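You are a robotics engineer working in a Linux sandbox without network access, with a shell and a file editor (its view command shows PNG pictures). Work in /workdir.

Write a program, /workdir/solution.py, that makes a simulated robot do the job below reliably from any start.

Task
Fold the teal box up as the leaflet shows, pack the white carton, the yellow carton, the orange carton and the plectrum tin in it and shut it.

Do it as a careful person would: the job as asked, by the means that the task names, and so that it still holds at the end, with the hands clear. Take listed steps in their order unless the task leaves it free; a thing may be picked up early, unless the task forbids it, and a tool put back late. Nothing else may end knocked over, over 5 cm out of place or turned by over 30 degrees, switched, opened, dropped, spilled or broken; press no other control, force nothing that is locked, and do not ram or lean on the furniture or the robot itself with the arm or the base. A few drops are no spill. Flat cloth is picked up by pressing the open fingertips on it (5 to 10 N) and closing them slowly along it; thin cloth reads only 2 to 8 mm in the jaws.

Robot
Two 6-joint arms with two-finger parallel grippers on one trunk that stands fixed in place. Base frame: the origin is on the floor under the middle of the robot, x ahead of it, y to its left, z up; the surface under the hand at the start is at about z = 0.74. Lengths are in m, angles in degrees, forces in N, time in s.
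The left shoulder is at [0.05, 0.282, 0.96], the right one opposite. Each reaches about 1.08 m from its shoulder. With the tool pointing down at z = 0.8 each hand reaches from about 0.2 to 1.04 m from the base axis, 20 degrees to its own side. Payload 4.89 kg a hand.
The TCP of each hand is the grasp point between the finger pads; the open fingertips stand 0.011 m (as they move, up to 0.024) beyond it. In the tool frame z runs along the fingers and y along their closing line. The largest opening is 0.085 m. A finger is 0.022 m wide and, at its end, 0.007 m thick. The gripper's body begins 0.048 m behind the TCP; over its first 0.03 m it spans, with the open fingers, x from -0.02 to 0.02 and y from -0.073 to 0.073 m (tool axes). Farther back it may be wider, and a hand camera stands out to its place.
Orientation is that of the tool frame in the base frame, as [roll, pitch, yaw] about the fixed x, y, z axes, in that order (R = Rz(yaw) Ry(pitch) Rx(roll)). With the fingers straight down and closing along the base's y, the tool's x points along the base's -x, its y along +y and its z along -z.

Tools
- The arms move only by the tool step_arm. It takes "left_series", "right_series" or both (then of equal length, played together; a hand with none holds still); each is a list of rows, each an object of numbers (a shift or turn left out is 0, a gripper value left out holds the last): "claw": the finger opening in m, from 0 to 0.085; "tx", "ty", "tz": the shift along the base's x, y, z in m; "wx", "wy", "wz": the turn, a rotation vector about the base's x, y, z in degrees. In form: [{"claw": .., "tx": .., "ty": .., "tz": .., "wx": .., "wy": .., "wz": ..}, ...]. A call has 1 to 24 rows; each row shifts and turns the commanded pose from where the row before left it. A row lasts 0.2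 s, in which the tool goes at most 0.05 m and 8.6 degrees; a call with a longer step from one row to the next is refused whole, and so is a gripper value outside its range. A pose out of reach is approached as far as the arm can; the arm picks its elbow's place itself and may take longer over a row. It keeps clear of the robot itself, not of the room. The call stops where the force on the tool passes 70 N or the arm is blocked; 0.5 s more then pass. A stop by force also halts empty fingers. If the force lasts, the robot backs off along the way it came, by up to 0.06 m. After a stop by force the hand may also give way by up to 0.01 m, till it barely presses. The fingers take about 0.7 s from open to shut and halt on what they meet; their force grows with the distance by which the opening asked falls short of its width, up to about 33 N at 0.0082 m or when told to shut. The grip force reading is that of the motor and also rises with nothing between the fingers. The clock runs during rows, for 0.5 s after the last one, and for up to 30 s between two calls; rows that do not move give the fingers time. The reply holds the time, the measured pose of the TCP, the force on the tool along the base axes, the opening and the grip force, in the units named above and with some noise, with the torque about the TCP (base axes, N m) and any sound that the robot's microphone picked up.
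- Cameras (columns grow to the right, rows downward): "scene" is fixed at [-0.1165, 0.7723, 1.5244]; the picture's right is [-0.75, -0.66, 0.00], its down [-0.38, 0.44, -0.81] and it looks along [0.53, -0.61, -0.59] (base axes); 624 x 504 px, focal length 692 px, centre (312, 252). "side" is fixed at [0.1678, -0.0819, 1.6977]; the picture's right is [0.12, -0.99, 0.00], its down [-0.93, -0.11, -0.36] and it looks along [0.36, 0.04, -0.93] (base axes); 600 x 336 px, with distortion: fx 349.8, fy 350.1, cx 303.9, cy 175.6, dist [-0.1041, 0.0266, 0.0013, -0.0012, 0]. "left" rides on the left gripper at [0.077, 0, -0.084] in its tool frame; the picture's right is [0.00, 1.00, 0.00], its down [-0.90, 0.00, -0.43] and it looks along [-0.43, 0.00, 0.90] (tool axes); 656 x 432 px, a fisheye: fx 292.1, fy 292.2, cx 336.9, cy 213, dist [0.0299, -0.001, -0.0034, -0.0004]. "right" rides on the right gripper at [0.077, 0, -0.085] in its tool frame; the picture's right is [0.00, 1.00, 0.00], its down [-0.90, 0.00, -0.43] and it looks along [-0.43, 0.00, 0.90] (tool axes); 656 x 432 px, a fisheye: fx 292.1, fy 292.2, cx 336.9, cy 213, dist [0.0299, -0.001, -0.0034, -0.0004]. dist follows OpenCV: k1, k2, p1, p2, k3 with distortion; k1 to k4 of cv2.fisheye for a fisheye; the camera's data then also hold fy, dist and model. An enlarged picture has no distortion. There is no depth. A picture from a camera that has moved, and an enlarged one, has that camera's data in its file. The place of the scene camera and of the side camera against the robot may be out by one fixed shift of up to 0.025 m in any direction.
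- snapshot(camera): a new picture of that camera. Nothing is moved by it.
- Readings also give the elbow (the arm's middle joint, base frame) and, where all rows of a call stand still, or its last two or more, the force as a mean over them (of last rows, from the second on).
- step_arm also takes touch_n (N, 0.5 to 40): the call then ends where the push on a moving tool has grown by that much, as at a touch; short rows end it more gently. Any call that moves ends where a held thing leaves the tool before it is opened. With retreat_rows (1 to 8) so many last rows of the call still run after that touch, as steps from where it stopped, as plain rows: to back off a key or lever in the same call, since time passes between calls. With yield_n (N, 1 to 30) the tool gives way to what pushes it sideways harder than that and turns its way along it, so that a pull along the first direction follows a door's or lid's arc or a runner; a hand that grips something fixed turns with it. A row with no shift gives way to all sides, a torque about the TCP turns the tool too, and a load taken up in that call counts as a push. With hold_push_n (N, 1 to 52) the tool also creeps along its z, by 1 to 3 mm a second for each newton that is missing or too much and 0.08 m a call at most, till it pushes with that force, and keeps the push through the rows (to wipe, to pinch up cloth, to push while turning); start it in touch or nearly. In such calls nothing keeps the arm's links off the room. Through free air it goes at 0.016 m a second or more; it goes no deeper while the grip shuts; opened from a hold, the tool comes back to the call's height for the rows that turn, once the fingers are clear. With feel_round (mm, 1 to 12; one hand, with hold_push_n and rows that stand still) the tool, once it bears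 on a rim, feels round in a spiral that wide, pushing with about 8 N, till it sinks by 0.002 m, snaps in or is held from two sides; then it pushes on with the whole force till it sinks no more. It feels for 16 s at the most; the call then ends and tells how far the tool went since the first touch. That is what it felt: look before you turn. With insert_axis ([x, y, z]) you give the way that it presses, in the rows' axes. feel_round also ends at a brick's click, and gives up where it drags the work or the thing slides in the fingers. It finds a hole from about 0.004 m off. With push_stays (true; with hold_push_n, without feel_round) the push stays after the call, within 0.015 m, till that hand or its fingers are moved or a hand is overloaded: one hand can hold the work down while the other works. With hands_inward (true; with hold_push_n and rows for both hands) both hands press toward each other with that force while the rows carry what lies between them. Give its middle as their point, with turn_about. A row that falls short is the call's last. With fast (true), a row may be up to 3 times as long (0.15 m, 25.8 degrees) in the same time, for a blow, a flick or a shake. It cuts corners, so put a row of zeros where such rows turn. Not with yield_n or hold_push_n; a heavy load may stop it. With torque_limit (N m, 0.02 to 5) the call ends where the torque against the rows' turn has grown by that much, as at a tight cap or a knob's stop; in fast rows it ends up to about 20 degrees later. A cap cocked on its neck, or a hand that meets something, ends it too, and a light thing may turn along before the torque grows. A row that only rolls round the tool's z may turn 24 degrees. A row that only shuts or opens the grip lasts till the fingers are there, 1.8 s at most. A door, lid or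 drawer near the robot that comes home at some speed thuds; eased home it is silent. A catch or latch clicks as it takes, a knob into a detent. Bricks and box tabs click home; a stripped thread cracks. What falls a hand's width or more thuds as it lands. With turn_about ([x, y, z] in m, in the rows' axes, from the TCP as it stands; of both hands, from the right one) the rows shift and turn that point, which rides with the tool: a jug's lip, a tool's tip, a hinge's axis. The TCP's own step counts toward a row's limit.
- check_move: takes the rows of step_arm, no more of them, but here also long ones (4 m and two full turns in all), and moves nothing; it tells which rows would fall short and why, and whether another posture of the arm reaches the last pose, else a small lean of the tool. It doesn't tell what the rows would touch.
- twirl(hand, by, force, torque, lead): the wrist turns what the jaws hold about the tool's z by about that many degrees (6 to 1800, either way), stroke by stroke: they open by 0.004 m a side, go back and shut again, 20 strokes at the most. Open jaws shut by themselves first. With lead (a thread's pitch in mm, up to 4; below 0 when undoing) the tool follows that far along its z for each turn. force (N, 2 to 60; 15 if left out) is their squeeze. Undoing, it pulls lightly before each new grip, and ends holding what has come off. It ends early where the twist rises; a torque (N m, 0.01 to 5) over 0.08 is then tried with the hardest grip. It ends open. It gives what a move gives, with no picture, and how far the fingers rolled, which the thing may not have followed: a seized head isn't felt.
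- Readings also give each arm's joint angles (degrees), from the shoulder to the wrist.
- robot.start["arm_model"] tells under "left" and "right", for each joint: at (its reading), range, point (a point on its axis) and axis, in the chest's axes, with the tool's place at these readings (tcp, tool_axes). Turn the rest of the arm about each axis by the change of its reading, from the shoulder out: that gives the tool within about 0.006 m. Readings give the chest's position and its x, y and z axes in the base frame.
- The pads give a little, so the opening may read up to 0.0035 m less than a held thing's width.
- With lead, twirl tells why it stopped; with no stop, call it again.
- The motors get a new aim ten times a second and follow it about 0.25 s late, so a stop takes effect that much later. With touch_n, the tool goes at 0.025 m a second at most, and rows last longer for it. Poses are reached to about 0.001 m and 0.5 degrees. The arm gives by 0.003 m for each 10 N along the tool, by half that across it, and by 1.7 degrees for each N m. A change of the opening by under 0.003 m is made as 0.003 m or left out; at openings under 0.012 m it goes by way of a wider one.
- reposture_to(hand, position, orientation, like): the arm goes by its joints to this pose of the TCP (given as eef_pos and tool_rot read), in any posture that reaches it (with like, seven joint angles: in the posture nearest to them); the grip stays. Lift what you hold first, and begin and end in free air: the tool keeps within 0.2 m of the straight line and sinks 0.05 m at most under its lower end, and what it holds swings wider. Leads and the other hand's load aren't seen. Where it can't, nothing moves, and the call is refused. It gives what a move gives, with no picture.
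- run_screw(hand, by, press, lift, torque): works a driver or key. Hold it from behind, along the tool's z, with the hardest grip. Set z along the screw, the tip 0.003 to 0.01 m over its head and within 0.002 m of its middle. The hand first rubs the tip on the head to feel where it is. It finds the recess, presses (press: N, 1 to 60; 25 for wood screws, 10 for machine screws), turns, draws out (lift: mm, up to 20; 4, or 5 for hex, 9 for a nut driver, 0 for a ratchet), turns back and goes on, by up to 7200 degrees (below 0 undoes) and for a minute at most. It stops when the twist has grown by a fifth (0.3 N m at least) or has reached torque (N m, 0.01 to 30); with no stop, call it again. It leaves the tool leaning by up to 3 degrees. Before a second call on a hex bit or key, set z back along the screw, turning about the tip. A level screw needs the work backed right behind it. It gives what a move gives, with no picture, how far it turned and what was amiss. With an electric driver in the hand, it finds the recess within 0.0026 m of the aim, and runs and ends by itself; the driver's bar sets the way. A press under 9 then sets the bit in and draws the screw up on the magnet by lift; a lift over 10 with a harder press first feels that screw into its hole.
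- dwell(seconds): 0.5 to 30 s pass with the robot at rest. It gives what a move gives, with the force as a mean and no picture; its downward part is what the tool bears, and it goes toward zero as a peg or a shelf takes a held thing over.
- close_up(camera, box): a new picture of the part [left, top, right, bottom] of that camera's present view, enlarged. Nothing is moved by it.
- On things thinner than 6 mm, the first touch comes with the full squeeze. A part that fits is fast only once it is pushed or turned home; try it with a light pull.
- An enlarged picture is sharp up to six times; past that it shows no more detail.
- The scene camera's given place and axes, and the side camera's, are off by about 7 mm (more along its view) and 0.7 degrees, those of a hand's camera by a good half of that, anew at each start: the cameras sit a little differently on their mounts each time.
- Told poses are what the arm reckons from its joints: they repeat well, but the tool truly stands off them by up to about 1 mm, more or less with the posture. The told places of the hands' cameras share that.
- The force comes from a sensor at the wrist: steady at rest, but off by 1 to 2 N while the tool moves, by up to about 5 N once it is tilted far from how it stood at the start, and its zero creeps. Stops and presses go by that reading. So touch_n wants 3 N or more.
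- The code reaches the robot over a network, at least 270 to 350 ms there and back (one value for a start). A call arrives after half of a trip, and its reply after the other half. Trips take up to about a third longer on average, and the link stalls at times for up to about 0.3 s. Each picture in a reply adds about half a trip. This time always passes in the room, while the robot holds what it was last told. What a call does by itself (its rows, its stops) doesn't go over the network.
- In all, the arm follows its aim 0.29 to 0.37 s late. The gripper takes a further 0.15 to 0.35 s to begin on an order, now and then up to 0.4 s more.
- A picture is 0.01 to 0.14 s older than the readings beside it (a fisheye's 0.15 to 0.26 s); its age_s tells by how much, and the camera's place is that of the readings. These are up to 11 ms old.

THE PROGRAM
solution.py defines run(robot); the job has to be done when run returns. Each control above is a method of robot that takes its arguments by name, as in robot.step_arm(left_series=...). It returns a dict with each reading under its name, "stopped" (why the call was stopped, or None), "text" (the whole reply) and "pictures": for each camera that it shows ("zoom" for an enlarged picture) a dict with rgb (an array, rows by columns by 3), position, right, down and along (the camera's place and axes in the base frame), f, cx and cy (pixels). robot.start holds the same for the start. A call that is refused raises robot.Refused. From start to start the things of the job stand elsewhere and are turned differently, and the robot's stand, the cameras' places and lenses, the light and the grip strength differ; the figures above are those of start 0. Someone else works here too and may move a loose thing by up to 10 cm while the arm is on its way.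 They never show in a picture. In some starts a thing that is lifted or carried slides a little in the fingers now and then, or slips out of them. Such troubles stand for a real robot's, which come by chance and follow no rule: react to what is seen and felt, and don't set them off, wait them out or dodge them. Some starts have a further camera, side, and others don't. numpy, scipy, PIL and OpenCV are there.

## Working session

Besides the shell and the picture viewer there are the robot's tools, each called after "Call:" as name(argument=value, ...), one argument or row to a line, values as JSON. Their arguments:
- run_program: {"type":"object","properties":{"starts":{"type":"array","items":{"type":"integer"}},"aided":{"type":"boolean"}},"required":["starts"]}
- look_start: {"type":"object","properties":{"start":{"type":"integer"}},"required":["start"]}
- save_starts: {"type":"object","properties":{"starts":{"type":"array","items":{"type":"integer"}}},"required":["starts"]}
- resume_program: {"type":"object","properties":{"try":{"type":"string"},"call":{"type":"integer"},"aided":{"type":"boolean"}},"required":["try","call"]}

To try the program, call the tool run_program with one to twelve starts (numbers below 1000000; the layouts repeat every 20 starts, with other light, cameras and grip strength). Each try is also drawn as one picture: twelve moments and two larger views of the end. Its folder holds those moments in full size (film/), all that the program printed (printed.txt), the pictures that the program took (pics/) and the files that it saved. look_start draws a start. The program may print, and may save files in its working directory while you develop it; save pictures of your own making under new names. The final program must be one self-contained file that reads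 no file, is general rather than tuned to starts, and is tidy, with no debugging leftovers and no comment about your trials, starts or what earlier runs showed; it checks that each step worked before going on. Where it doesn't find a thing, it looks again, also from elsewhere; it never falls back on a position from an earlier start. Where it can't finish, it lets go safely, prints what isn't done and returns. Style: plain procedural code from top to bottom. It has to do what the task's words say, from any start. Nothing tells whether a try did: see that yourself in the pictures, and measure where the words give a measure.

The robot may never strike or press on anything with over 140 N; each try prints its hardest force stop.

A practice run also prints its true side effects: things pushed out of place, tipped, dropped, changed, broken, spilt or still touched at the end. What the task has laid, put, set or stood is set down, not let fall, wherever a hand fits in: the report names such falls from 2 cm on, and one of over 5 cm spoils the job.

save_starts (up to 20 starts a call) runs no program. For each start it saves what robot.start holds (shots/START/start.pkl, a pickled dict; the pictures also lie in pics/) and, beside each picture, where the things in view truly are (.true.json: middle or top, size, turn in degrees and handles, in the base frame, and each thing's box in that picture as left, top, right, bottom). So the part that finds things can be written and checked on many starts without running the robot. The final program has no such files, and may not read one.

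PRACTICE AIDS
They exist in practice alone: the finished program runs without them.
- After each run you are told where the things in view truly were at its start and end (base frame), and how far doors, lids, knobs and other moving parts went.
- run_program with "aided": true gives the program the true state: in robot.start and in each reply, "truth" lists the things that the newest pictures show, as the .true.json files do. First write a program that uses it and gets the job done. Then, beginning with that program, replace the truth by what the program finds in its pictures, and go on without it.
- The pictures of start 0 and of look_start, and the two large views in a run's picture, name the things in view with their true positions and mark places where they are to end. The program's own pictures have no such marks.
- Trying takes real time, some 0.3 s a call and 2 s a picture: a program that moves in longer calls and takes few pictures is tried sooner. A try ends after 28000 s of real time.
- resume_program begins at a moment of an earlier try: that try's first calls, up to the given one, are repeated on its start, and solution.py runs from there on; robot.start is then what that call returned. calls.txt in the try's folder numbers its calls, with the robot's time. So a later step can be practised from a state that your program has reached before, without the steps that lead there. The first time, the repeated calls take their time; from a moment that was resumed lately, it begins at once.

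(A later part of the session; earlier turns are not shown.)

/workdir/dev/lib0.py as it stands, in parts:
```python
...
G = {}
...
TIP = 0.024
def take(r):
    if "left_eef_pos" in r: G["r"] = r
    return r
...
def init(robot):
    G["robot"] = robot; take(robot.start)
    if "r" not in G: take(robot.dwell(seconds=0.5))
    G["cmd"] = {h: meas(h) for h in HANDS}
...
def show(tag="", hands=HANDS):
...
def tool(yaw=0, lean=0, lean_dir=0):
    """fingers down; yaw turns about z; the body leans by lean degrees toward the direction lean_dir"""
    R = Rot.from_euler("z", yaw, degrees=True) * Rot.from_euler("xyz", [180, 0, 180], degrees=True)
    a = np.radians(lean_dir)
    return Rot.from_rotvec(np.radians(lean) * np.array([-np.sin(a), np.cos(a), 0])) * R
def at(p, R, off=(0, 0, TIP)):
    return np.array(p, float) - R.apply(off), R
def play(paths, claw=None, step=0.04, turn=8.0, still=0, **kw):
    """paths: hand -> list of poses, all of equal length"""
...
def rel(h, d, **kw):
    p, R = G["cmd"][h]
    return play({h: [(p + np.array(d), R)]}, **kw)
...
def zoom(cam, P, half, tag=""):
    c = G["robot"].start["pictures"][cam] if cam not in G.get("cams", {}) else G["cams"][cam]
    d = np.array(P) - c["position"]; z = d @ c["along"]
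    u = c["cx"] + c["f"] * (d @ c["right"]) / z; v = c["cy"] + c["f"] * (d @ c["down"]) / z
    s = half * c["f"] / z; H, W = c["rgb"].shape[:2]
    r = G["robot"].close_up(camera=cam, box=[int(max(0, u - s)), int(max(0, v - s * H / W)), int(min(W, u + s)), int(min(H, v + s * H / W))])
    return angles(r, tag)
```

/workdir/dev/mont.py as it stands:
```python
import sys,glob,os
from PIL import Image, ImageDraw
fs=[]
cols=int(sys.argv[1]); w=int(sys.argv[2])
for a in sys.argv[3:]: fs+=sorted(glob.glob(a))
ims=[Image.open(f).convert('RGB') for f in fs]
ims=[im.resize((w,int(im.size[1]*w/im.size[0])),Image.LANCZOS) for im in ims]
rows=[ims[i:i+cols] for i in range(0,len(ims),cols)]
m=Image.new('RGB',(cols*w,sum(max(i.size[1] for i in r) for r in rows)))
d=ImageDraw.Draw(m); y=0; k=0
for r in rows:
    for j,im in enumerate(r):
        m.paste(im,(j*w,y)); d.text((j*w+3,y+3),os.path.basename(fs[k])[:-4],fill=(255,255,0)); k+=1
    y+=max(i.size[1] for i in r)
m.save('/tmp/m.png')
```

```bash
cd /workdir; d=$(ls -d runs/* | tail -1); head -8 $d/printed.txt | cut -c1-200 ; python3 dev/mont.py 4 400 "$d/pics/0*zoom.png"
```

```text
[above] t=3.7 | l tip [544.8  99.2 760.1] err [0.1 0.2 0.1] F [0.81, 0.28, -0.06] o 0.0 | r tip [543.9 -74.8 750.1] err [-0.7  0.2  0.1] F [0.47, -0.12, 0.11] o 0.0
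[left touch] t=6.2 | l tip [544.8  99.2 746.2] err [0. 0. 0.] F [1.0, 0.5, 0.8] o 0.0 | r tip [543.9 -74.8 750.2] err [-0.7  0.2  0.2] F [0.3, -0.5, 0.5] o 0.0 STOP stopped in row 8 (left hand): the f
[press] t=8.4 | l tip [544.9  99.5 745.7] err [ 0.1  0.3 -0.5] F [-4.82, 1.7, 23.66] o 0.0 | r tip [543.5 -74.9 750.6] err [-1.1  0.1  0.6] F [0.38, -0.4, 0.45] o 0.0
[push] t=13.8 | l tip [545.1  99.5 745.7] err [ 0.3  0.3 -0.5] F [-6.01, 2.04, 30.14] o 0.0 | r tip [543.4 -68.  741.1] err [-1.2 -2.3  0.8] F [-0.56, -6.82, 0.92] o 0.0
[still] t=15.5 | r tip [543.5 -67.9 741.1] err [-1.1 -2.2  0.8] F [-0.29, -6.79, 0.92] o 0.0
[up] t=17.2 | r tip [543.8 -67.7 742.3] err [-0.9 -2.9  0. ] F [0.93, -10.34, -0.14] o 0.0
<a> ([0.545, 0.08, 0.741], -90.0, 0) {'right side': 1.6}
[up] t=19.5 | r tip [543.6 -67.5 744.1] err [-1.  -3.7 -0.2] F [0.55, -12.36, -0.4] o 0.0
```

View /tmp/m.png

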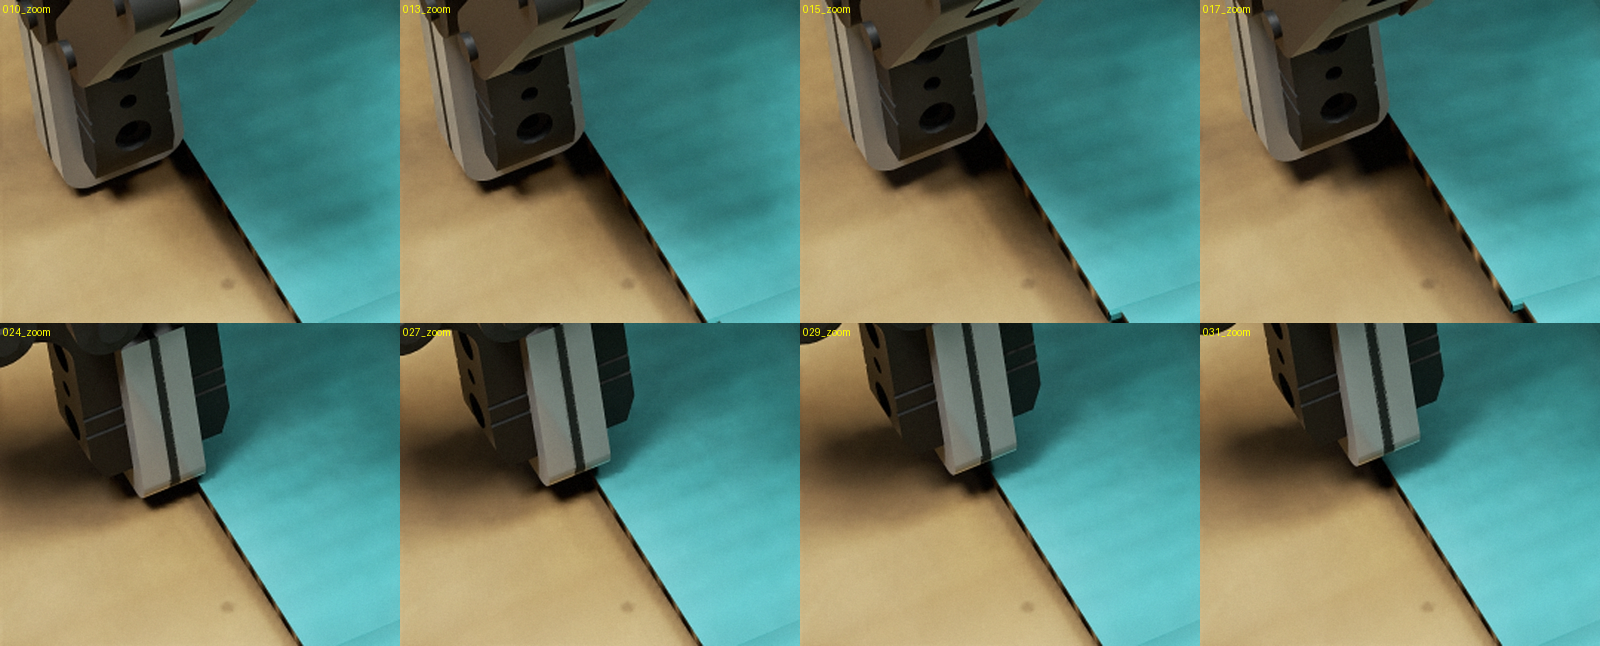

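```bash
cd /workdir; cat > dev/e1.py <<'EOF'
def run(robot):
    init(robot)
    C = np.array([0.5446, 0.079, 0.74])
    RL = tool(-90, 15, 90); RR = tool(90, 0, 0)
    play({"left": [at(C + [0, 0.04, 0.02], RL)], "right": [at(C + [0, -0.154, 0.006], RR)]}, claw={"left": 0, "right": 0}, still=2); show("above")
    r = rel("left", [0, 0, -0.03], touch_n=5, step=0.003)
    rel("left", [0, 0, 0], still=5, hold_push_n=30, push_stays=True, insert_axis=[0, 0, -1]); show("press")
    def P(u, z): return at(C + [0, -0.0915 - u - 0.011, z], RR)
    def look(tag):
        show(tag, ["right"]); zoom("scene", C + [0, -0.10, 0.02], 0.09, "a")
    def arc(a, r=0.042): return P(r * np.cos(np.radians(a)), 0.0002 + r * np.sin(np.radians(a)))
    play({"right": [P(0.050, 0.0002), arc(0)]}, step=0.002, still=2); show("push")
    play({"right": [arc(a) for a in range(4, 33, 4)]}, step=0.004, still=2); look("30")
    play({"right": [P(0.055, 0.024)]}, step=0.004, still=2); look("rel")
    play({"right": [P(0.055, 0.002), P(0.042, 0.002), P(0.032, 0.012), P(0.022, 0.022), P(0.014, 0.026)]}, step=0.004, still=2); look("60")
    for u in (0.0015, -0.006, -0.014, -0.024):
        play({"right": [P(0.03, 0.024)]}, step=0.006, still=2); look("rel")
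        play({"right": [P(u, 0.024)]}, step=0.006, still=2); look(f"u{u}")
    play({"right": [P(0.03, 0.024)]}, step=0.006, still=2); look("rel")
    robot.dwell(seconds=20); look("later")
EOF
cat dev/lib0.py dev/e1.py > solution.py
```

```text
(no output)
```

Call:
run_program(
  starts=[14],
  aided=true,
)

```text
start 14: the program ran to its end; ended at 78 s after 30 calls; force stops 0; side effects: po box is still touched; picture: runs/010_start14/film.png
truly, at the start (base frame, m): teal box middle [0.545, 0.079, 0.741], turned -90.0 degrees; white carton middle [0.551, 0.324, 0.75], turned 2.0 degrees; teal box inside top [0.546, 0.079, 0.743], turned -90.0 degrees; yellow carton middle [0.644, 0.361, 0.75], turned -96.0 degrees; orange carton middle [0.617, -0.242, 0.75], turned 21.0 degrees; plectrum tin middle [0.573, -0.141, 0.748], turned -16.0 degrees; teal box left side middle [0.545, 0.194, 0.741], turned to 0.0 degrees (shut 90.0, open 0.0); teal box left back ear middle [0.626, 0.193, 0.741], turned to 0.0 degrees (shut 90.0, open 0.0); teal box left front ear middle [0.461, 0.194, 0.741], turned to -0.0 degrees (shut 90.0, open 0.0); teal box left lid wing middle [0.706, 0.182, 0.741], turned to 0.0 degrees (shut 90.0, open 0.0); teal box right back ear middle [0.625, -0.035, 0.741], turned to 0.0 degrees (shut 90.0, open 0.0); teal box right lid wing middle [0.705, -0.025, 0.741], turned to 0.0 degrees (shut 90.0, open 0.0); teal box right side middle [0.544, -0.035, 0.741], turned to 0.0 degrees (shut 90.0, open 0.0); teal box back wall middle [0.626, 0.079, 0.741], turned to -0.0 degrees (shut 90.0, open 0.0); teal box front wall middle [0.463, 0.08, 0.741], turned to -0.0 degrees (shut 90.0, open 0.0); teal box right front ear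 middle [0.46, -0.034, 0.741], turned to -0.0 degrees (shut 90.0, open 0.0)
truly, at the end (base frame, m): teal box middle [0.546, 0.08, 0.741], turned -90.0 degrees; white carton middle [0.551, 0.324, 0.75], turned 2.0 degrees; teal box inside top [0.548, 0.08, 0.743], turned -90.0 degrees; yellow carton middle [0.644, 0.361, 0.75], turned -96.0 degrees; orange carton middle [0.617, -0.242, 0.75], turned 21.0 degrees; plectrum tin middle [0.573, -0.141, 0.748], turned -16.0 degrees; teal box right side middle [0.545, -0.035, 0.742], turned to 1.2 degrees (shut 90.0, open 0.0); teal box left side middle [0.547, 0.194, 0.742], turned to 0.0 degrees (shut 90.0, open 0.0); teal box right back ear middle [0.627, -0.035, 0.742], turned to 0.0 degrees (shut 90.0, open 0.0); teal box right front ear middle [0.461, -0.034, 0.742], turned to -0.0 degrees (shut 90.0, open 0.0); teal box front wall middle [0.464, 0.08, 0.742], turned to 0.0 degrees (shut 90.0, open 0.0); teal box back wall middle [0.628, 0.079, 0.741], turned to 0.0 degrees (shut 90.0, open 0.0); teal box left back ear middle [0.628, 0.193, 0.742], turned to 0.0 degrees (shut 90.0, open 0.0); teal box left front ear middle [0.463, 0.194, 0.742], turned to 0.0 degrees (shut 90.0, open 0.0); teal box wall top middle [0.439, 0.08, 0.742], turned to -0.0 degrees (shut 90.0, open 0.0); teal box inner wall middle [0.413, 0.081, 0.742], turned to -0.0 degrees (shut 90.0, open 0.0)
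truly, parts that move: teal box left side turns from 90 (shut) to 0 (open) degrees: 0 at the start, 0 to 0 on the way, 0 at the end; teal box left back ear turns from 90 (shut) to 0 (open) degrees: 0 at the start, 0 to 0 on the way, 0 at the end; teal box left front ear turns from 90 (shut) to 0 (open) degrees: -0 at the start, -0 to -0 on the way, 0 at the end; teal box left lid wing turns from 90 (shut) to 0 (open) degrees: 0 at the start, 0 to 0 on the way, 0 at the end; teal box right back ear turns from 90 (shut) to 0 (open) degrees: 0 at the start, 0 to 0 on the way, 0 at the end; teal box right lid wing turns from 90 (shut) to 0 (open) degrees: 0 at the start, 0 to 0 on the way, 0 at the end; teal box right side turns from 90 (shut) to 0 (open) degrees: 0 at the start, 0 to 1.3 on the way, 1.2 at the end; teal box back wall turns from 90 (shut) to 0 (open) degrees: -0 at the start, -0 to -0 on the way, 0 at the end
[above] t=3.7 | l tip [544.5 118.2 760.2] err [ 0.  -0.8  0.2] F [0.7, 0.25, -0.05] o 0.0 | r tip [543.8 -75.  745.9] err [-0.8 -0.1 -0.1] F [0.58, 0.01, 0.15] o 0.0
[press] t=8.3 | l tip [544.7 118.7 745.7] err [ 0.1  0.4 -0.5] F [-5.46, 1.77, 24.1] o 0.0 | r tip [543.3 -75.1 746.3] err [-1.3 -0.2  0.3] F [0.51, -0.14, 0.51] o 0.0
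[push] t=11.5 | l tip [544.9 118.7 745.7] err [ 0.3  0.4 -0.5] F [-6.75, 2.04, 30.38] o 0.0 | r tip [543.1 -67.8 740.6] err [-1.5 -2.2  0.4] F [0.83, -6.42, 0.12] o 0.0
[30] t=14.5 | r tip [543.  -59.4 762.7] err [-1.6 -0.4  0.2] F [0.22, 0.07, -0.45] o 0.0
<a> ([0.545, 0.079, 0.741], -90.0, 0) {'right side': 0.7}
[rel] t=17.6 | r tip [542.8 -78.4 764.2] err [-1.8  0.   0.2] F [0.1, 0.11, 0.1] o 0.0
<a> ([0.545, 0.079, 0.741], -90.0, 0) {'right side': 0.7}
[60] t=23.9 | r tip [543.1 -38.  766. ] err [-1.5 -0.6  0. ] F [0.31, -0.27, -0.3] o 0.0
<a> ([0.545, 0.08, 0.741], -90.0, 0) {'right side': 1.3}
[rel] t=26.5 | r tip [543.  -53.9 764.1] err [-1.6 -0.5  0.1] F [0.31, 0.36, 0.14] o 0.0
<a> ([0.545, 0.08, 0.741], -90.0, 0) {'right side': 1.3}
[u0.0015] t=29.7 | r tip [543.  -24.8 763.9] err [-1.6  0.1 -0.1] F [0.21, -0.57, -0.08] o 0.0
<a> ([0.545, 0.08, 0.741], -90.0, 0) {'right side': 1.3}
[rel] t=32.8 | r tip [543.3 -53.7 763.9] err [-1.3 -0.3 -0.1] F [0.01, -0.02, -0.1] o 0.0
<a> ([0.545, 0.08, 0.741], -90.0, 0) {'right side': 1.3}
[u-0.006] t=36.2 | r tip [543.2 -18.  763.6] err [-1.4 -0.6 -0.4] F [0.24, -0.38, -0.19] o 0.0
<a> ([0.546, 0.08, 0.741], -90.0, 0) {'right side': 1.3}
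[rel] t=39.7 | r tip [543.4 -53.9 763.8] err [-1.2 -0.5 -0.2] F [-0.08, 0.18, 0.28] o 0.0
<a> ([0.546, 0.08, 0.741], -90.0, 0) {'right side': 1.3}
[u-0.014] t=43.2 | r tip [543.   -9.7 763.6] err [-1.6 -0.3 -0.4] F [0.09, -0.39, 0.43] o 0.0
<a> ([0.546, 0.08, 0.741], -90.0, 0) {'right side': 1.3}
[rel] t=46.8 | r tip [543.  -53.7 763.8] err [-1.6 -0.3 -0.2] F [-0.22, 0.38, 0.08] o 0.0
<a> ([0.546, 0.08, 0.741], -90.0, 0) {'right side': 1.3}
[u-0.024] t=50.9 | r tip [542.6   0.2 764. ] err [-2.  -0.4  0. ] F [0.15, 0.01, 0.16] o 0.0
<a> ([0.546, 0.08, 0.741], -90.0, 0) {'right side': 1.3}
[rel] t=54.9 | r tip [543.1 -53.4 763.8] err [-1.5  0.  -0.2] F [0.01, 0.26, 0.26] o 0.0
<a> ([0.546, 0.08, 0.741], -90.0, 0) {'right side': 1.3}
[later] t=54.9 | r tip [543.1 -53.4 763.8] err [-1.5  0.  -0.2] F [0.01, 0.26, 0.26] o 0.0
<a> ([0.546, 0.08, 0.741], -90.0, 0) {'right side': 1.2}
```

```bash
cd /workdir; d=$(ls -d runs/* | tail -1); head -14 $d/printed.txt | cut -c1-200 ; python3 dev/mont.py 5 320 "$d/pics/0*zoom.png"
```

```text
[above] t=3.7 | l tip [544.5 118.2 760.2] err [ 0.  -0.8  0.2] F [0.7, 0.25, -0.05] o 0.0 | r tip [543.8 -75.  745.9] err [-0.8 -0.1 -0.1] F [0.58, 0.01, 0.15] o 0.0
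[press] t=8.3 | l tip [544.7 118.7 745.7] err [ 0.1  0.4 -0.5] F [-5.46, 1.77, 24.1] o 0.0 | r tip [543.3 -75.1 746.3] err [-1.3 -0.2  0.3] F [0.51, -0.14, 0.51] o 0.0
[push] t=11.5 | l tip [544.9 118.7 745.7] err [ 0.3  0.4 -0.5] F [-6.75, 2.04, 30.38] o 0.0 | r tip [543.1 -67.8 740.6] err [-1.5 -2.2  0.4] F [0.83, -6.42, 0.12] o 0.0
[30] t=14.5 | r tip [543.  -59.4 762.7] err [-1.6 -0.4  0.2] F [0.22, 0.07, -0.45] o 0.0
<a> ([0.545, 0.079, 0.741], -90.0, 0) {'right side': 0.7}
[rel] t=17.6 | r tip [542.8 -78.4 764.2] err [-1.8  0.   0.2] F [0.1, 0.11, 0.1] o 0.0
<a> ([0.545, 0.079, 0.741], -90.0, 0) {'right side': 0.7}
[60] t=23.9 | r tip [543.1 -38.  766. ] err [-1.5 -0.6  0. ] F [0.31, -0.27, -0.3] o 0.0
<a> ([0.545, 0.08, 0.741], -90.0, 0) {'right side': 1.3}
[rel] t=26.5 | r tip [543.  -53.9 764.1] err [-1.6 -0.5  0.1] F [0.31, 0.36, 0.14] o 0.0
<a> ([0.545, 0.08, 0.741], -90.0, 0) {'right side': 1.3}
[u0.0015] t=29.7 | r tip [543.  -24.8 763.9] err [-1.6  0.1 -0.1] F [0.21, -0.57, -0.08] o 0.0
<a> ([0.545, 0.08, 0.741], -90.0, 0) {'right side': 1.3}
[rel] t=32.8 | r tip [543.3 -53.7 763.9] err [-1.3 -0.3 -0.1] F [0.01, -0.02, -0.1] o 0.0
```

View /tmp/m.png

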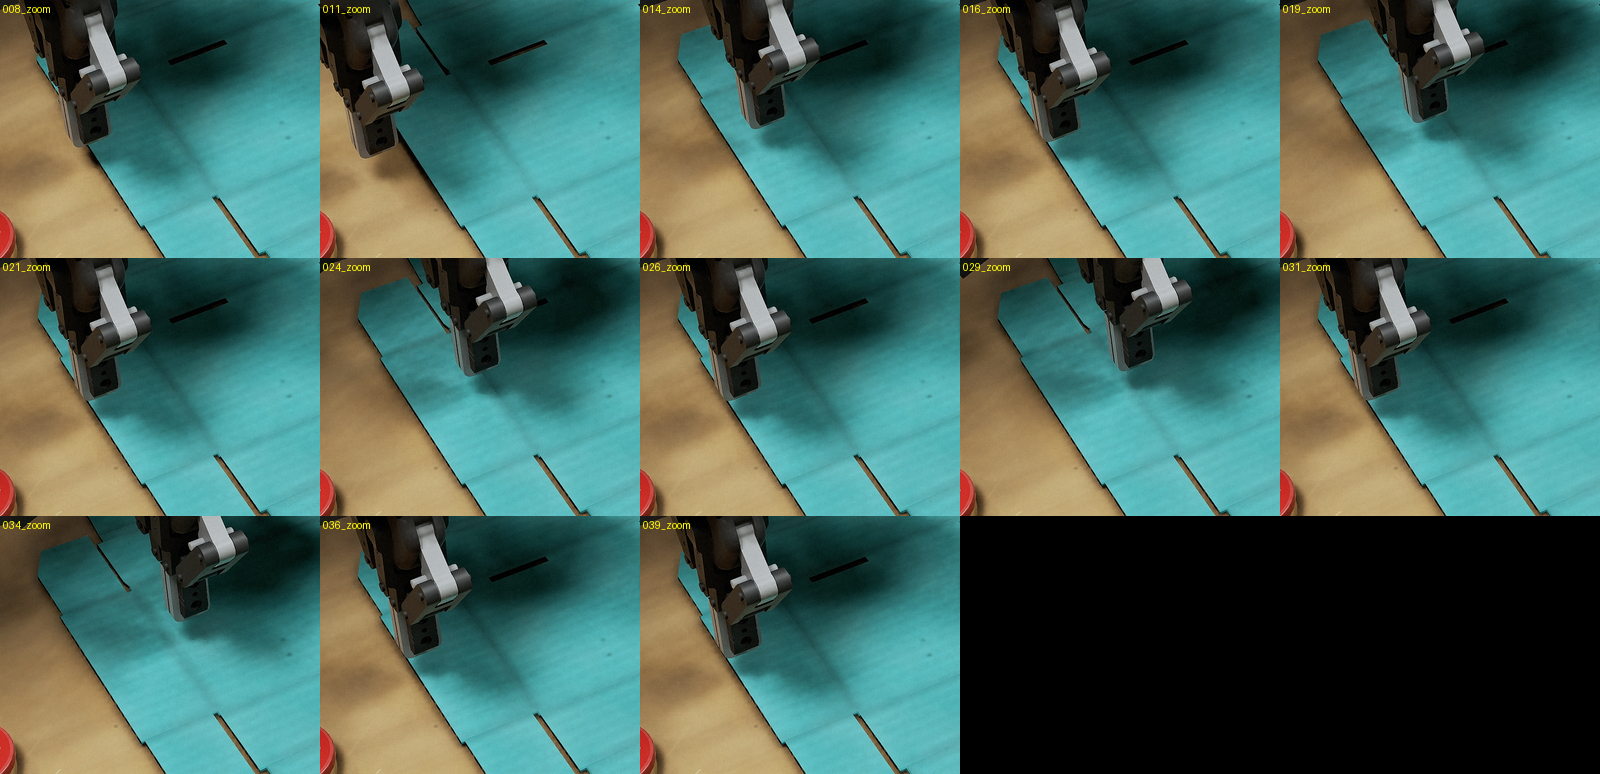

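```bash
cd /workdir; cat > dev/e1.py <<'EOF'
def run(robot):
    init(robot)
    C = np.array([0.5446, 0.079, 0.74])
    RL = tool(-90, 15, 90); RR = tool(90, 0, 0)
    play({"left": [at(C + [0, 0.04, 0.02], RL)], "right": [at(C + [0, -0.154, 0.006], RR)]}, claw={"left": 0, "right": 0}, still=2); show("above")
    r = rel("left", [0, 0, -0.03], touch_n=5, step=0.003)
    rel("left", [0, 0, 0], still=5, hold_push_n=35, push_stays=True, insert_axis=[0, 0, -1]); show("press")
    def P(u, z): return at(C + [0, -0.0915 - u - 0.011, z], RR)
    def look(tag):
        show(tag, ["right"]); zoom("scene", C + [0, -0.10, 0.02], 0.09, "a")
    def arc(a, r=0.0395): return P(r * np.cos(np.radians(a)), -0.0003 + (r+0.002) * np.sin(np.radians(a)))
    play({"right": [P(0.050, -0.0003), arc(0)]}, step=0.002, still=2); show("push")
    for a0 in (0, 10, 20, 30, 40):
        play({"right": [arc(a0 + a) for a in range(2, 11, 2)]}, step=0.004, still=2); look(str(a0+10))
    play({"right": [P(0.045, 0.032)]}, step=0.004, still=2); look("rel")
EOF
cat dev/lib0.py dev/e1.py > solution.py
```

```text
(no output)
```

Call:
run_program(
  starts=[14],
  aided=true,
)

```text
start 14: the program ran to its end; ended at 31 s after 16 calls; force stops 0; side effects: po box is still touched; picture: runs/011_start14/film.png
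truly, at the start (base frame, m): teal box middle [0.545, 0.079, 0.741], turned -90.0 degrees; white carton middle [0.551, 0.324, 0.75], turned 2.0 degrees; teal box inside top [0.546, 0.079, 0.743], turned -90.0 degrees; yellow carton middle [0.644, 0.361, 0.75], turned -96.0 degrees; orange carton middle [0.617, -0.242, 0.75], turned 21.0 degrees; plectrum tin middle [0.573, -0.141, 0.748], turned -16.0 degrees; teal box left side middle [0.545, 0.194, 0.741], turned to 0.0 degrees (shut 90.0, open 0.0); teal box left back ear middle [0.626, 0.193, 0.741], turned to 0.0 degrees (shut 90.0, open 0.0); teal box left front ear middle [0.461, 0.194, 0.741], turned to -0.0 degrees (shut 90.0, open 0.0); teal box left lid wing middle [0.706, 0.182, 0.741], turned to 0.0 degrees (shut 90.0, open 0.0); teal box right back ear middle [0.625, -0.035, 0.741], turned to 0.0 degrees (shut 90.0, open 0.0); teal box right lid wing middle [0.705, -0.025, 0.741], turned to 0.0 degrees (shut 90.0, open 0.0); teal box right side middle [0.544, -0.035, 0.741], turned to 0.0 degrees (shut 90.0, open 0.0); teal box back wall middle [0.626, 0.079, 0.741], turned to -0.0 degrees (shut 90.0, open 0.0); teal box front wall middle [0.463, 0.08, 0.741], turned to -0.0 degrees (shut 90.0, open 0.0); teal box right front ear middle [0.46, -0.034, 0.741], turned to -0.0 degrees (shut 90.0, open 0.0)
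truly, at the end (base frame, m): teal box middle [0.546, 0.08, 0.741], turned -90.0 degrees; white carton middle [0.551, 0.324, 0.75], turned 2.0 degrees; teal box inside top [0.547, 0.08, 0.743], turned -90.0 degrees; yellow carton middle [0.644, 0.361, 0.75], turned -96.0 degrees; orange carton middle [0.617, -0.242, 0.75], turned 21.0 degrees; plectrum tin middle [0.573, -0.141, 0.748], turned -16.0 degrees; teal box right side middle [0.545, -0.034, 0.742], turned to 0.0 degrees (shut 90.0, open 0.0); teal box left side middle [0.546, 0.194, 0.742], turned to 0.0 degrees (shut 90.0, open 0.0); teal box front wall middle [0.464, 0.081, 0.742], turned to -0.0 degrees (shut 90.0, open 0.0); teal box back wall middle [0.627, 0.08, 0.741], turned to 0.0 degrees (shut 90.0, open 0.0); teal box right back ear middle [0.626, -0.034, 0.742], turned to 0.0 degrees (shut 90.0, open 0.0); teal box right front ear middle [0.461, -0.033, 0.742], turned to 0.0 degrees (shut 90.0, open 0.0); teal box left back ear middle [0.628, 0.193, 0.742], turned to 0.0 degrees (shut 90.0, open 0.0); teal box left front ear middle [0.462, 0.195, 0.742], turned to -0.0 degrees (shut 90.0, open 0.0); teal box wall top middle [0.438, 0.081, 0.742], turned to -0.0 degrees (shut 90.0, open 0.0); teal box inner wall middle [0.413, 0.081, 0.742], turned to -0.0 degrees (shut 90.0, open 0.0)
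truly, parts that move: teal box left side turns from 90 (shut) to 0 (open) degrees: 0 at the start, 0 to 0 on the way, 0 at the end; teal box left back ear turns from 90 (shut) to 0 (open) degrees: 0 at the start, 0 to 0 on the way, 0 at the end; teal box left front ear turns from 90 (shut) to 0 (open) degrees: -0 at the start, -0 to -0 on the way, -0 at the end; teal box left lid wing turns from 90 (shut) to 0 (open) degrees: 0 at the start, 0 to 0 on the way, 0 at the end; teal box right back ear turns from 90 (shut) to 0 (open) degrees: 0 at the start, 0 to 0 on the way, 0 at the end; teal box right lid wing turns from 90 (shut) to 0 (open) degrees: 0 at the start, 0 to 0 on the way, 0 at the end; teal box right side turns from 90 (shut) to 0 (open) degrees: 0 at the start, 0 to 7.2 on the way, 0 at the end; teal box back wall turns from 90 (shut) to 0 (open) degrees: -0 at the start, -0 to -0 on the way, 0 at the end
[above] t=3.7 | l tip [544.8 118.3 760.8] err [ 0.3 -0.7  0.8] F [0.7, 0.21, -0.12] o 0.0 | r tip [544.1 -74.5 746.4] err [-0.5  0.4  0.4] F [0.49, -0.09, 0.16] o 0.0
[press] t=8.3 | l tip [545.  118.5 745.5] err [ 0.   0.1 -0.7] F [-6.37, 1.93, 27.53] o 0.0 | r tip [543.7 -74.7 746.8] err [-1.   0.2  0.8] F [0.39, -0.36, 0.48] o 0.0
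[push] t=11.9 | l tip [545.3 118.8 745.5] err [ 0.3  0.4 -0.7] F [-7.47, 3.07, 35.09] o 0.0 | r tip [543.7 -67.6 740.8] err [-1.  -4.3  1.1] F [-0.14, -16.65, 3.5] o 0.0
[10] t=14.3 | r tip [544.  -66.6 746.3] err [-0.7 -3.9 -0.6] F [0.5, -15.81, -0.65] o 0.0
<a> ([0.545, 0.08, 0.741], -90.0, 0) {'right side': 7.2}
[20] t=17.4 | r tip [543.8 -59.3 754.4] err [-0.9  1.2  0.5] F [0.11, -1.76, 0.16] o 0.0
<a> ([0.545, 0.08, 0.741], -90.0, 0) {}
[30] t=20.4 | r tip [543.1 -57.1 760.9] err [-1.6  0.5  0.5] F [0.35, -0.27, -0.16] o 0.0
<a> ([0.545, 0.08, 0.741], -90.0, 0) {}
[40] t=23.5 | r tip [543.2 -52.8 767.1] err [-1.5  0.9  0.7] F [0.07, 0.04, -0.35] o 0.0
<a> ([0.545, 0.08, 0.741], -90.0, 0) {}
[50] t=26.6 | r tip [543.4 -48.  772.2] err [-1.3  0.8  0.7] F [0.22, -0.06, -0.06] o 0.0
<a> ([0.546, 0.08, 0.741], -90.0, 0) {}
[rel] t=29.8 | r tip [543.6 -67.5 773. ] err [-1.1  0.9  1. ] F [0.25, -0.09, -0.08] o 0.0
<a> ([0.546, 0.08, 0.741], -90.0, 0) {}
```

```bash
cd /workdir; d=$(ls -d runs/* | tail -1); python3 dev/mont.py 3 420 "$d/pics/0*zoom.png"
```

```text
(no output)
```

View /tmp/m.png

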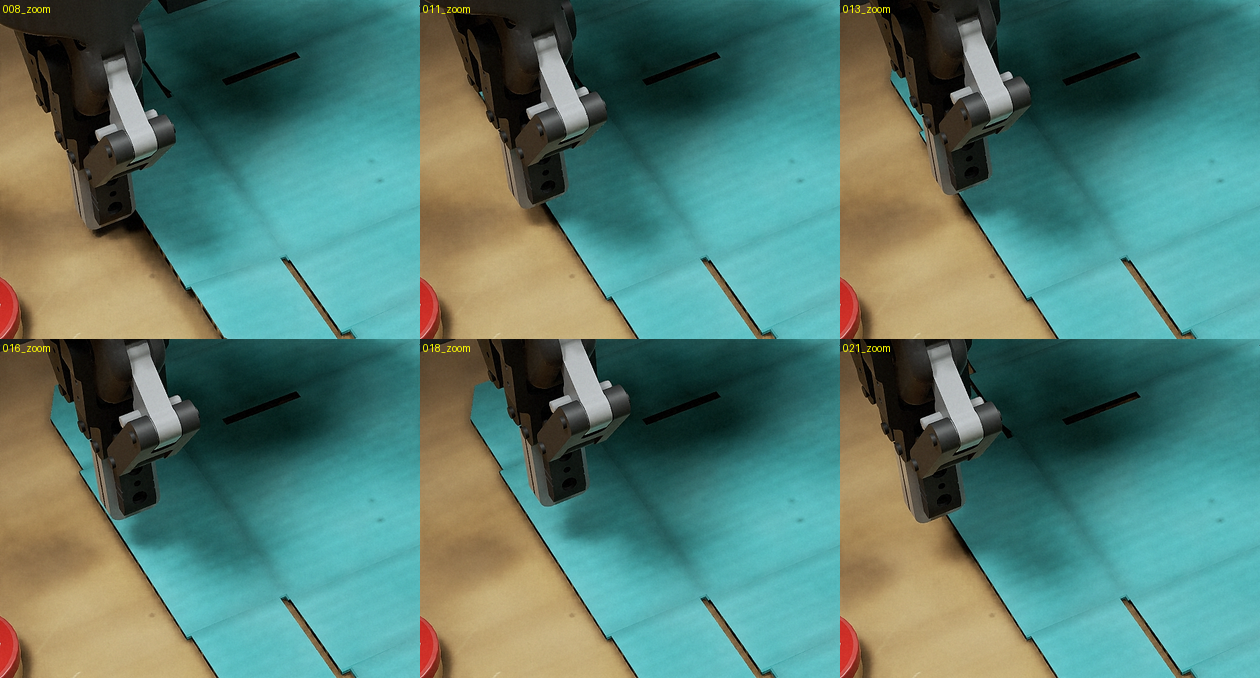

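```bash
cd /workdir; cat > dev/e1.py <<'EOF'
def run(robot):
    init(robot)
    C = np.array([0.5446, 0.079, 0.74])
    RL = tool(-90, 15, 90); RR = tool(90, 0, 0)
    play({"left": [at(C + [0, 0.04, 0.02], RL)], "right": [at(C + [0, -0.154, 0.006], RR)]}, claw={"left": 0, "right": 0}, still=2)
    r = rel("left", [0, 0, -0.03], touch_n=5, step=0.003)
    rel("left", [0, 0, 0], still=5, hold_push_n=35, push_stays=True, insert_axis=[0, 0, -1])
    def P(u, z): return at(C + [0, -0.0915 - u, z], RR, off)
    def look(tag):
        show(tag, ["right"]); zoom("scene", C + [0, -0.132, 0.008], 0.03, "a")
    def arc(a, r=0.040): return P(r * np.cos(np.radians(a)), z0 + (r+0.002) * np.sin(np.radians(a)))
    off = (-0.011, 0, TIP); z0 = -0.0003
    play({"right": [P(0.050, z0), arc(0)]}, step=0.002, still=2); show("push", ["right"])
    play({"right": [arc(a) for a in range(2, 9, 2)]}, step=0.004, still=2)
    for a in (10, 12, 14, 16, 18, 20):
        play({"right": [arc(a)]}, step=0.001, still=2); look(str(a))
    play({"right": [P(0.06, 0.032)]}, step=0.004, still=2)
    RR = tool(90, 12, -90); z0 = 0.0012 - 0.0003
    RR = tool(0, 12, -90); off = (0, -0.020, 0.0225)
    play({"right": [P(0.06, 0.032)]}, claw={"right": 0.04}, still=2)
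    play({"right": [P(0.055, 0.005), P(0.052, z0)]}, step=0.004, still=2); look("down")
    play({"right": [arc(0)]}, step=0.002, still=2); look("push")
    for a in (4, 8, 12, 16, 20):
        play({"right": [arc(a)]}, step=0.001, still=2); look(str(a))
EOF
cat dev/lib0.py dev/e1.py > solution.py
```

```text
(no output)
```

Call:
run_program(
  starts=[14],
  aided=true,
)

```text
start 14: the program ran to its end; ended at 57 s after 33 calls; force stops 0; side effects: po box is still touched; po box right side is still touched; picture: runs/012_start14/film.png
truly, at the start (base frame, m): teal box middle [0.545, 0.079, 0.741], turned -90.0 degrees; white carton middle [0.551, 0.324, 0.75], turned 2.0 degrees; teal box inside top [0.546, 0.079, 0.743], turned -90.0 degrees; yellow carton middle [0.644, 0.361, 0.75], turned -96.0 degrees; orange carton middle [0.617, -0.242, 0.75], turned 21.0 degrees; plectrum tin middle [0.573, -0.141, 0.748], turned -16.0 degrees; teal box left side middle [0.545, 0.194, 0.741], turned to 0.0 degrees (shut 90.0, open 0.0); teal box left back ear middle [0.626, 0.193, 0.741], turned to 0.0 degrees (shut 90.0, open 0.0); teal box left front ear middle [0.461, 0.194, 0.741], turned to -0.0 degrees (shut 90.0, open 0.0); teal box left lid wing middle [0.706, 0.182, 0.741], turned to 0.0 degrees (shut 90.0, open 0.0); teal box right back ear middle [0.625, -0.035, 0.741], turned to 0.0 degrees (shut 90.0, open 0.0); teal box right lid wing middle [0.705, -0.025, 0.741], turned to 0.0 degrees (shut 90.0, open 0.0); teal box right side middle [0.544, -0.035, 0.741], turned to 0.0 degrees (shut 90.0, open 0.0); teal box back wall middle [0.626, 0.079, 0.741], turned to -0.0 degrees (shut 90.0, open 0.0); teal box front wall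 middle [0.463, 0.08, 0.741], turned to -0.0 degrees (shut 90.0, open 0.0); teal box right front ear middle [0.46, -0.034, 0.741], turned to -0.0 degrees (shut 90.0, open 0.0)
truly, at the end (base frame, m): teal box middle [0.546, 0.08, 0.741], turned -90.0 degrees; white carton middle [0.551, 0.324, 0.75], turned 2.0 degrees; teal box inside top [0.548, 0.08, 0.743], turned -90.0 degrees; yellow carton middle [0.644, 0.361, 0.75], turned -96.0 degrees; orange carton middle [0.617, -0.242, 0.75], turned 21.0 degrees; plectrum tin middle [0.573, -0.141, 0.748], turned -16.0 degrees; teal box right side middle [0.546, -0.033, 0.749], turned to 18.4 degrees (shut 90.0, open 0.0); teal box left side middle [0.547, 0.195, 0.742], turned to 0.0 degrees (shut 90.0, open 0.0); teal box right back ear middle [0.627, -0.033, 0.749], turned to 0.0 degrees (shut 90.0, open 0.0); teal box right front ear middle [0.461, -0.032, 0.749], turned to 0.0 degrees (shut 90.0, open 0.0); teal box front wall middle [0.464, 0.081, 0.742], turned to -0.0 degrees (shut 90.0, open 0.0); teal box back wall middle [0.628, 0.08, 0.741], turned to 0.0 degrees (shut 90.0, open 0.0); teal box left back ear middle [0.628, 0.194, 0.742], turned to 0.0 degrees (shut 90.0, open 0.0); teal box left front ear middle [0.463, 0.195, 0.742], turned to -0.0 degrees (shut 90.0, open 0.0); teal box wall top middle [0.439, 0.081, 0.742], turned to -0.0 degrees (shut 90.0, open 0.0); teal box inner wall middle [0.413, 0.081, 0.742], turned to -0.0 degrees (shut 90.0, open 0.0)
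truly, parts that move: teal box left side turns from 90 (shut) to 0 (open) degrees: 0 at the start, 0 to 0 on the way, 0 at the end; teal box left back ear turns from 90 (shut) to 0 (open) degrees: 0 at the start, 0 to 0 on the way, 0 at the end; teal box left front ear turns from 90 (shut) to 0 (open) degrees: -0 at the start, -0 to -0 on the way, -0 at the end; teal box left lid wing turns from 90 (shut) to 0 (open) degrees: 0 at the start, 0 to 0 on the way, 0 at the end; teal box right back ear turns from 90 (shut) to 0 (open) degrees: 0 at the start, 0 to 0 on the way, 0 at the end; teal box right lid wing turns from 90 (shut) to 0 (open) degrees: 0 at the start, 0 to 0 on the way, 0 at the end; teal box right side turns from 90 (shut) to 0 (open) degrees: 0 at the start, 0 to 18.4 on the way, 18.4 at the end; teal box back wall turns from 90 (shut) to 0 (open) degrees: -0 at the start, -0 to -0 on the way, 0 at the end
[push] t=11.9 | r tip [543.5 -67.8 740.7] err [-1.2 -4.   1. ] F [-0.73, -13.76, 3.12] o 0.0
[10] t=16.1 | r tip [544.  -66.8 747.1] err [-0.6 -3.6  0.1] F [-0.07, -12.97, -0.78] o 0.0
<a> ([0.545, 0.08, 0.741], -90.0, 0) {'right side': 8.4}
[12] t=18.4 | r tip [544.3 -66.5 748.7] err [-0.4 -3.6  0.3] F [-0.1, -13.16, -0.75] o 0.0
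<a> ([0.545, 0.08, 0.741], -90.0, 0) {'right side': 10.3}
[14] t=20.9 | r tip [544.4 -66.  750. ] err [-0.4 -3.4  0.1] F [3.05, -11.85, -1.16] o 0.0
<a> ([0.545, 0.08, 0.741], -90.0, 0) {'right side': 11.9}
[16] t=23.4 | r tip [543.1 -60.8 752. ] err [-1.6  1.1  0.7] F [0.53, -1.98, -0.07] o 0.0
<a> ([0.545, 0.08, 0.741], -90.0, 0) {}
[18] t=26.0 | r tip [543.8 -60.6 753.2] err [-0.9  0.8  0.5] F [0.75, 0.42, 0.08] o 0.0
<a> ([0.546, 0.08, 0.741], -90.0, 0) {}
[20] t=28.4 | r tip [543.1 -60.6 754.6] err [-1.6  0.4  0.5] F [0.33, 0.34, -0.17] o 0.0
<a> ([0.546, 0.08, 0.741], -90.0, 0) {}
[down] t=39.3 | r tip [543.4 -43.4 744. ] err [-1.3  1.3  0.4] F [0.42, -0.08, 0.88] o 0.04
<a> ([0.546, 0.08, 0.741], -90.0, 0) {}
[push] t=42.5 | r tip [543.7 -34.8 743.5] err [-1.  -1.9 -0.1] F [1.0, -9.26, 0.94] o 0.0413
<a> ([0.546, 0.08, 0.741], -90.0, 0) {}
[4] t=45.1 | r tip [543.5 -34.9 746. ] err [-1.2 -2.1 -0.5] F [0.75, -8.02, 0.58] o 0.0408
<a> ([0.546, 0.08, 0.741], -90.0, 0) {'right side': 3.4}
[8] t=47.9 | r tip [543.8 -34.5 749. ] err [-0.9 -2.  -0.4] F [0.61, -7.83, -0.3] o 0.0408
<a> ([0.546, 0.08, 0.741], -90.0, 0) {'right side': 7.1}
[12] t=50.6 | r tip [543.8 -33.7 752.4] err [-0.9 -1.7  0.1] F [2.22, -8.93, -0.61] o 0.0408
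<a> ([0.546, 0.08, 0.741], -90.0, 0) {'right side': 11.5}
[16] t=53.3 | r tip [543.8 -33.  755. ] err [-0.9 -1.6 -0.1] F [2.41, -8.62, -0.8] o 0.0408
<a> ([0.546, 0.08, 0.741], -90.0, 0) {'right side': 14.7}
[20] t=56.1 | r tip [543.6 -32.1 757.7] err [-1.1 -1.6 -0.2] F [2.76, -7.98, -0.65] o 0.0408
<a> ([0.546, 0.08, 0.741], -90.0, 0) {'right side': 18.4}
```

```bash
cd /workdir; d=$(ls -d runs/* | tail -1); python3 dev/mont.py 4 400 "$d/pics/0*zoom.png"
```

```text
(no output)
```

View /tmp/m.png

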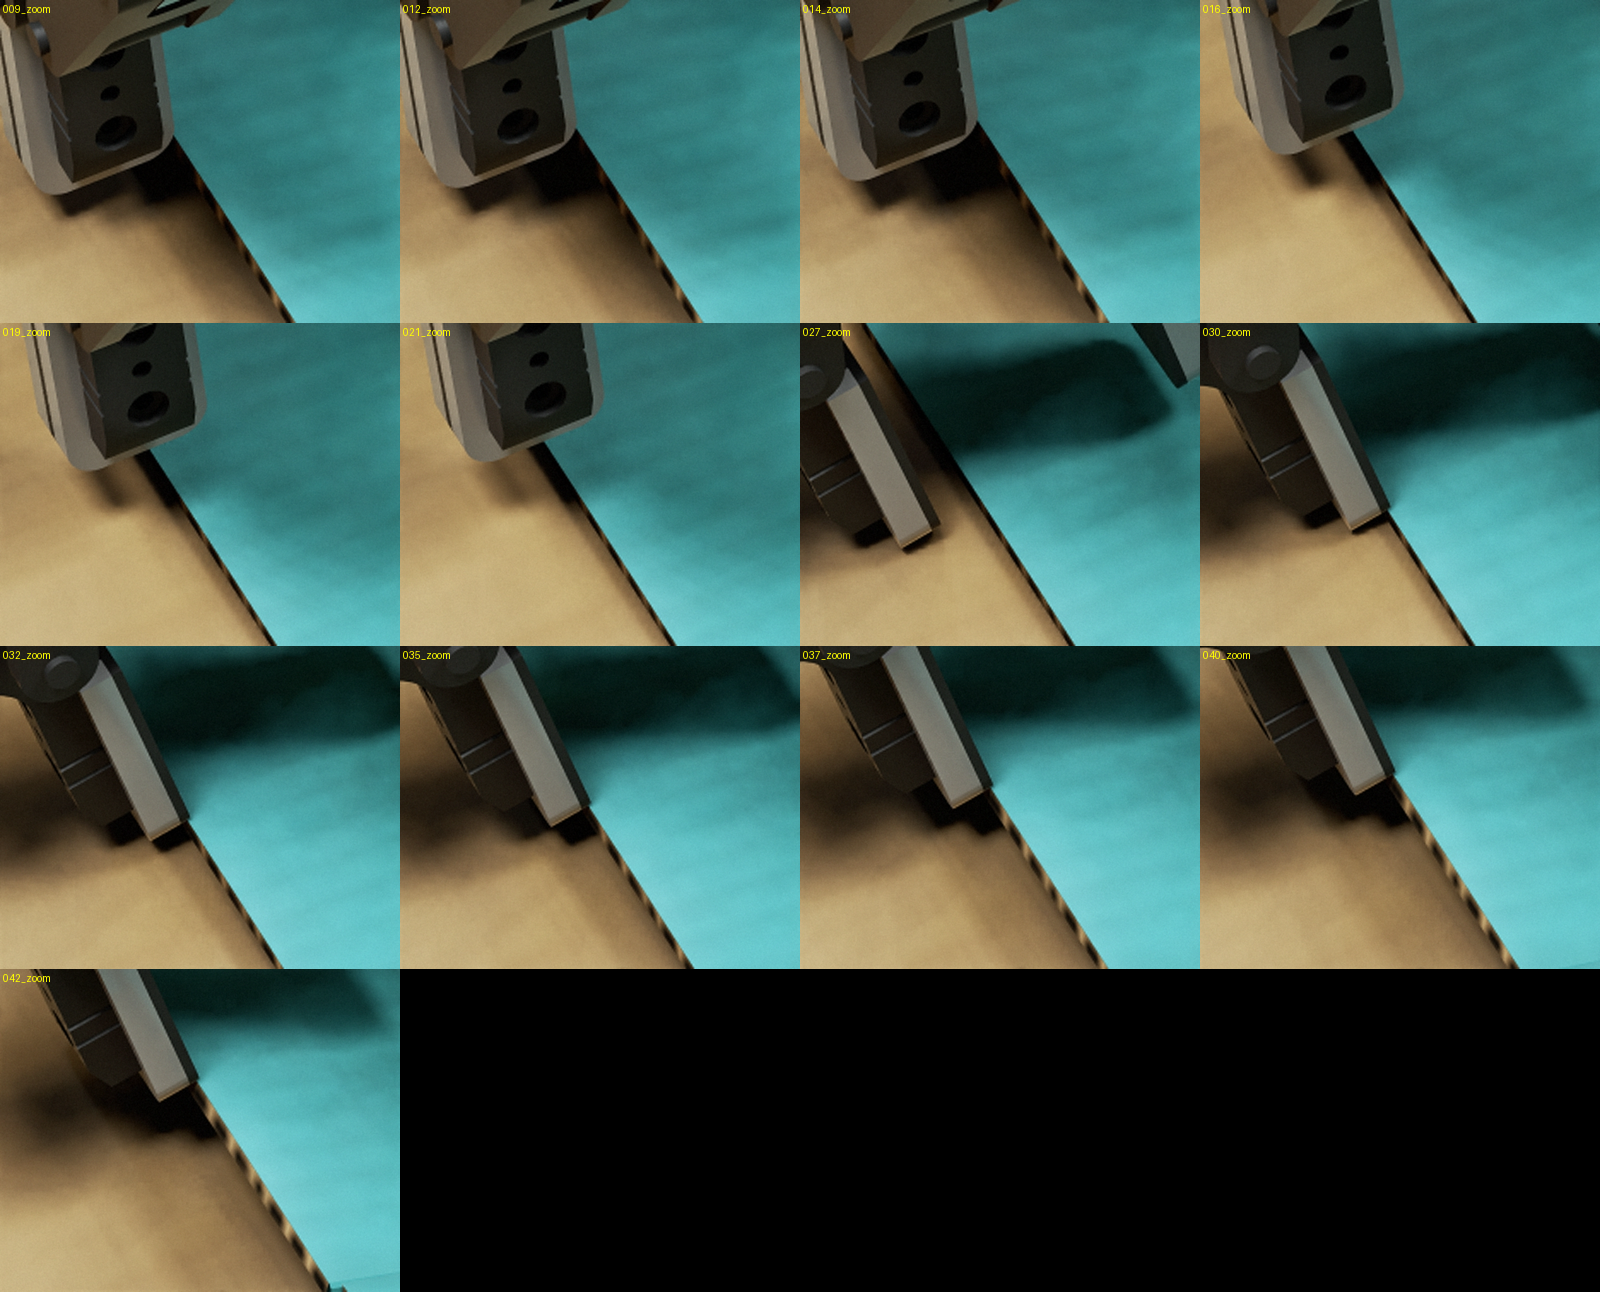

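```bash
cd /workdir; tail -3 runs/012_start14/calls.txt; cat > dev/e1.py <<'EOF'
def run(robot):
    init(robot)
    C = np.array([0.546, 0.080, 0.74])
    p, R = G["cmd"]["right"]; G["cmd"]["right"] = (p - np.array([-0.0011, -0.0016, -0.0002]), R)
    RR = tool(0, 12, -90); off = (0, -0.020, 0.0225); z0 = 0.0009
    def P(u, z): return at(C + [0, -0.0915 - u, z], RR, off)
    def look(tag):
        take(robot.dwell(seconds=0.5)); show(tag, ["right"]); zoom("scene", C + [0, -0.10, 0.02], 0.08, "a")
    def arc(a, r=0.041): return P(r * np.cos(np.radians(a)), z0 + (r+0.001) * np.sin(np.radians(a)))
    play({"right": [arc(a) for a in range(22, 41, 3)]}, step=0.004); look("40")
    play({"right": [arc(a) for a in range(43, 56, 3)]}, step=0.004); look("55")
    play({"right": [P(0.040, 0.030)]}, step=0.004); look("rel")
    play({"right": [P(0.038, 0.02), P(0.025, 0.022), P(0.012, 0.026)]}, step=0.004); look("70")
    for u in (0.0015, -0.006, -0.014, -0.024):
        play({"right": [P(u, 0.026)]}, step=0.006); look(f"u{u}")
        play({"right": [P(u + 0.02, 0.026)]}, step=0.006); look("rel")
    robot.dwell(seconds=20); look("later")
EOF
cat dev/lib0.py dev/e1.py > solution.py
```

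```text
31 53.8 s close_up
32 56.1 s step_arm
33 56.5 s close_up
```

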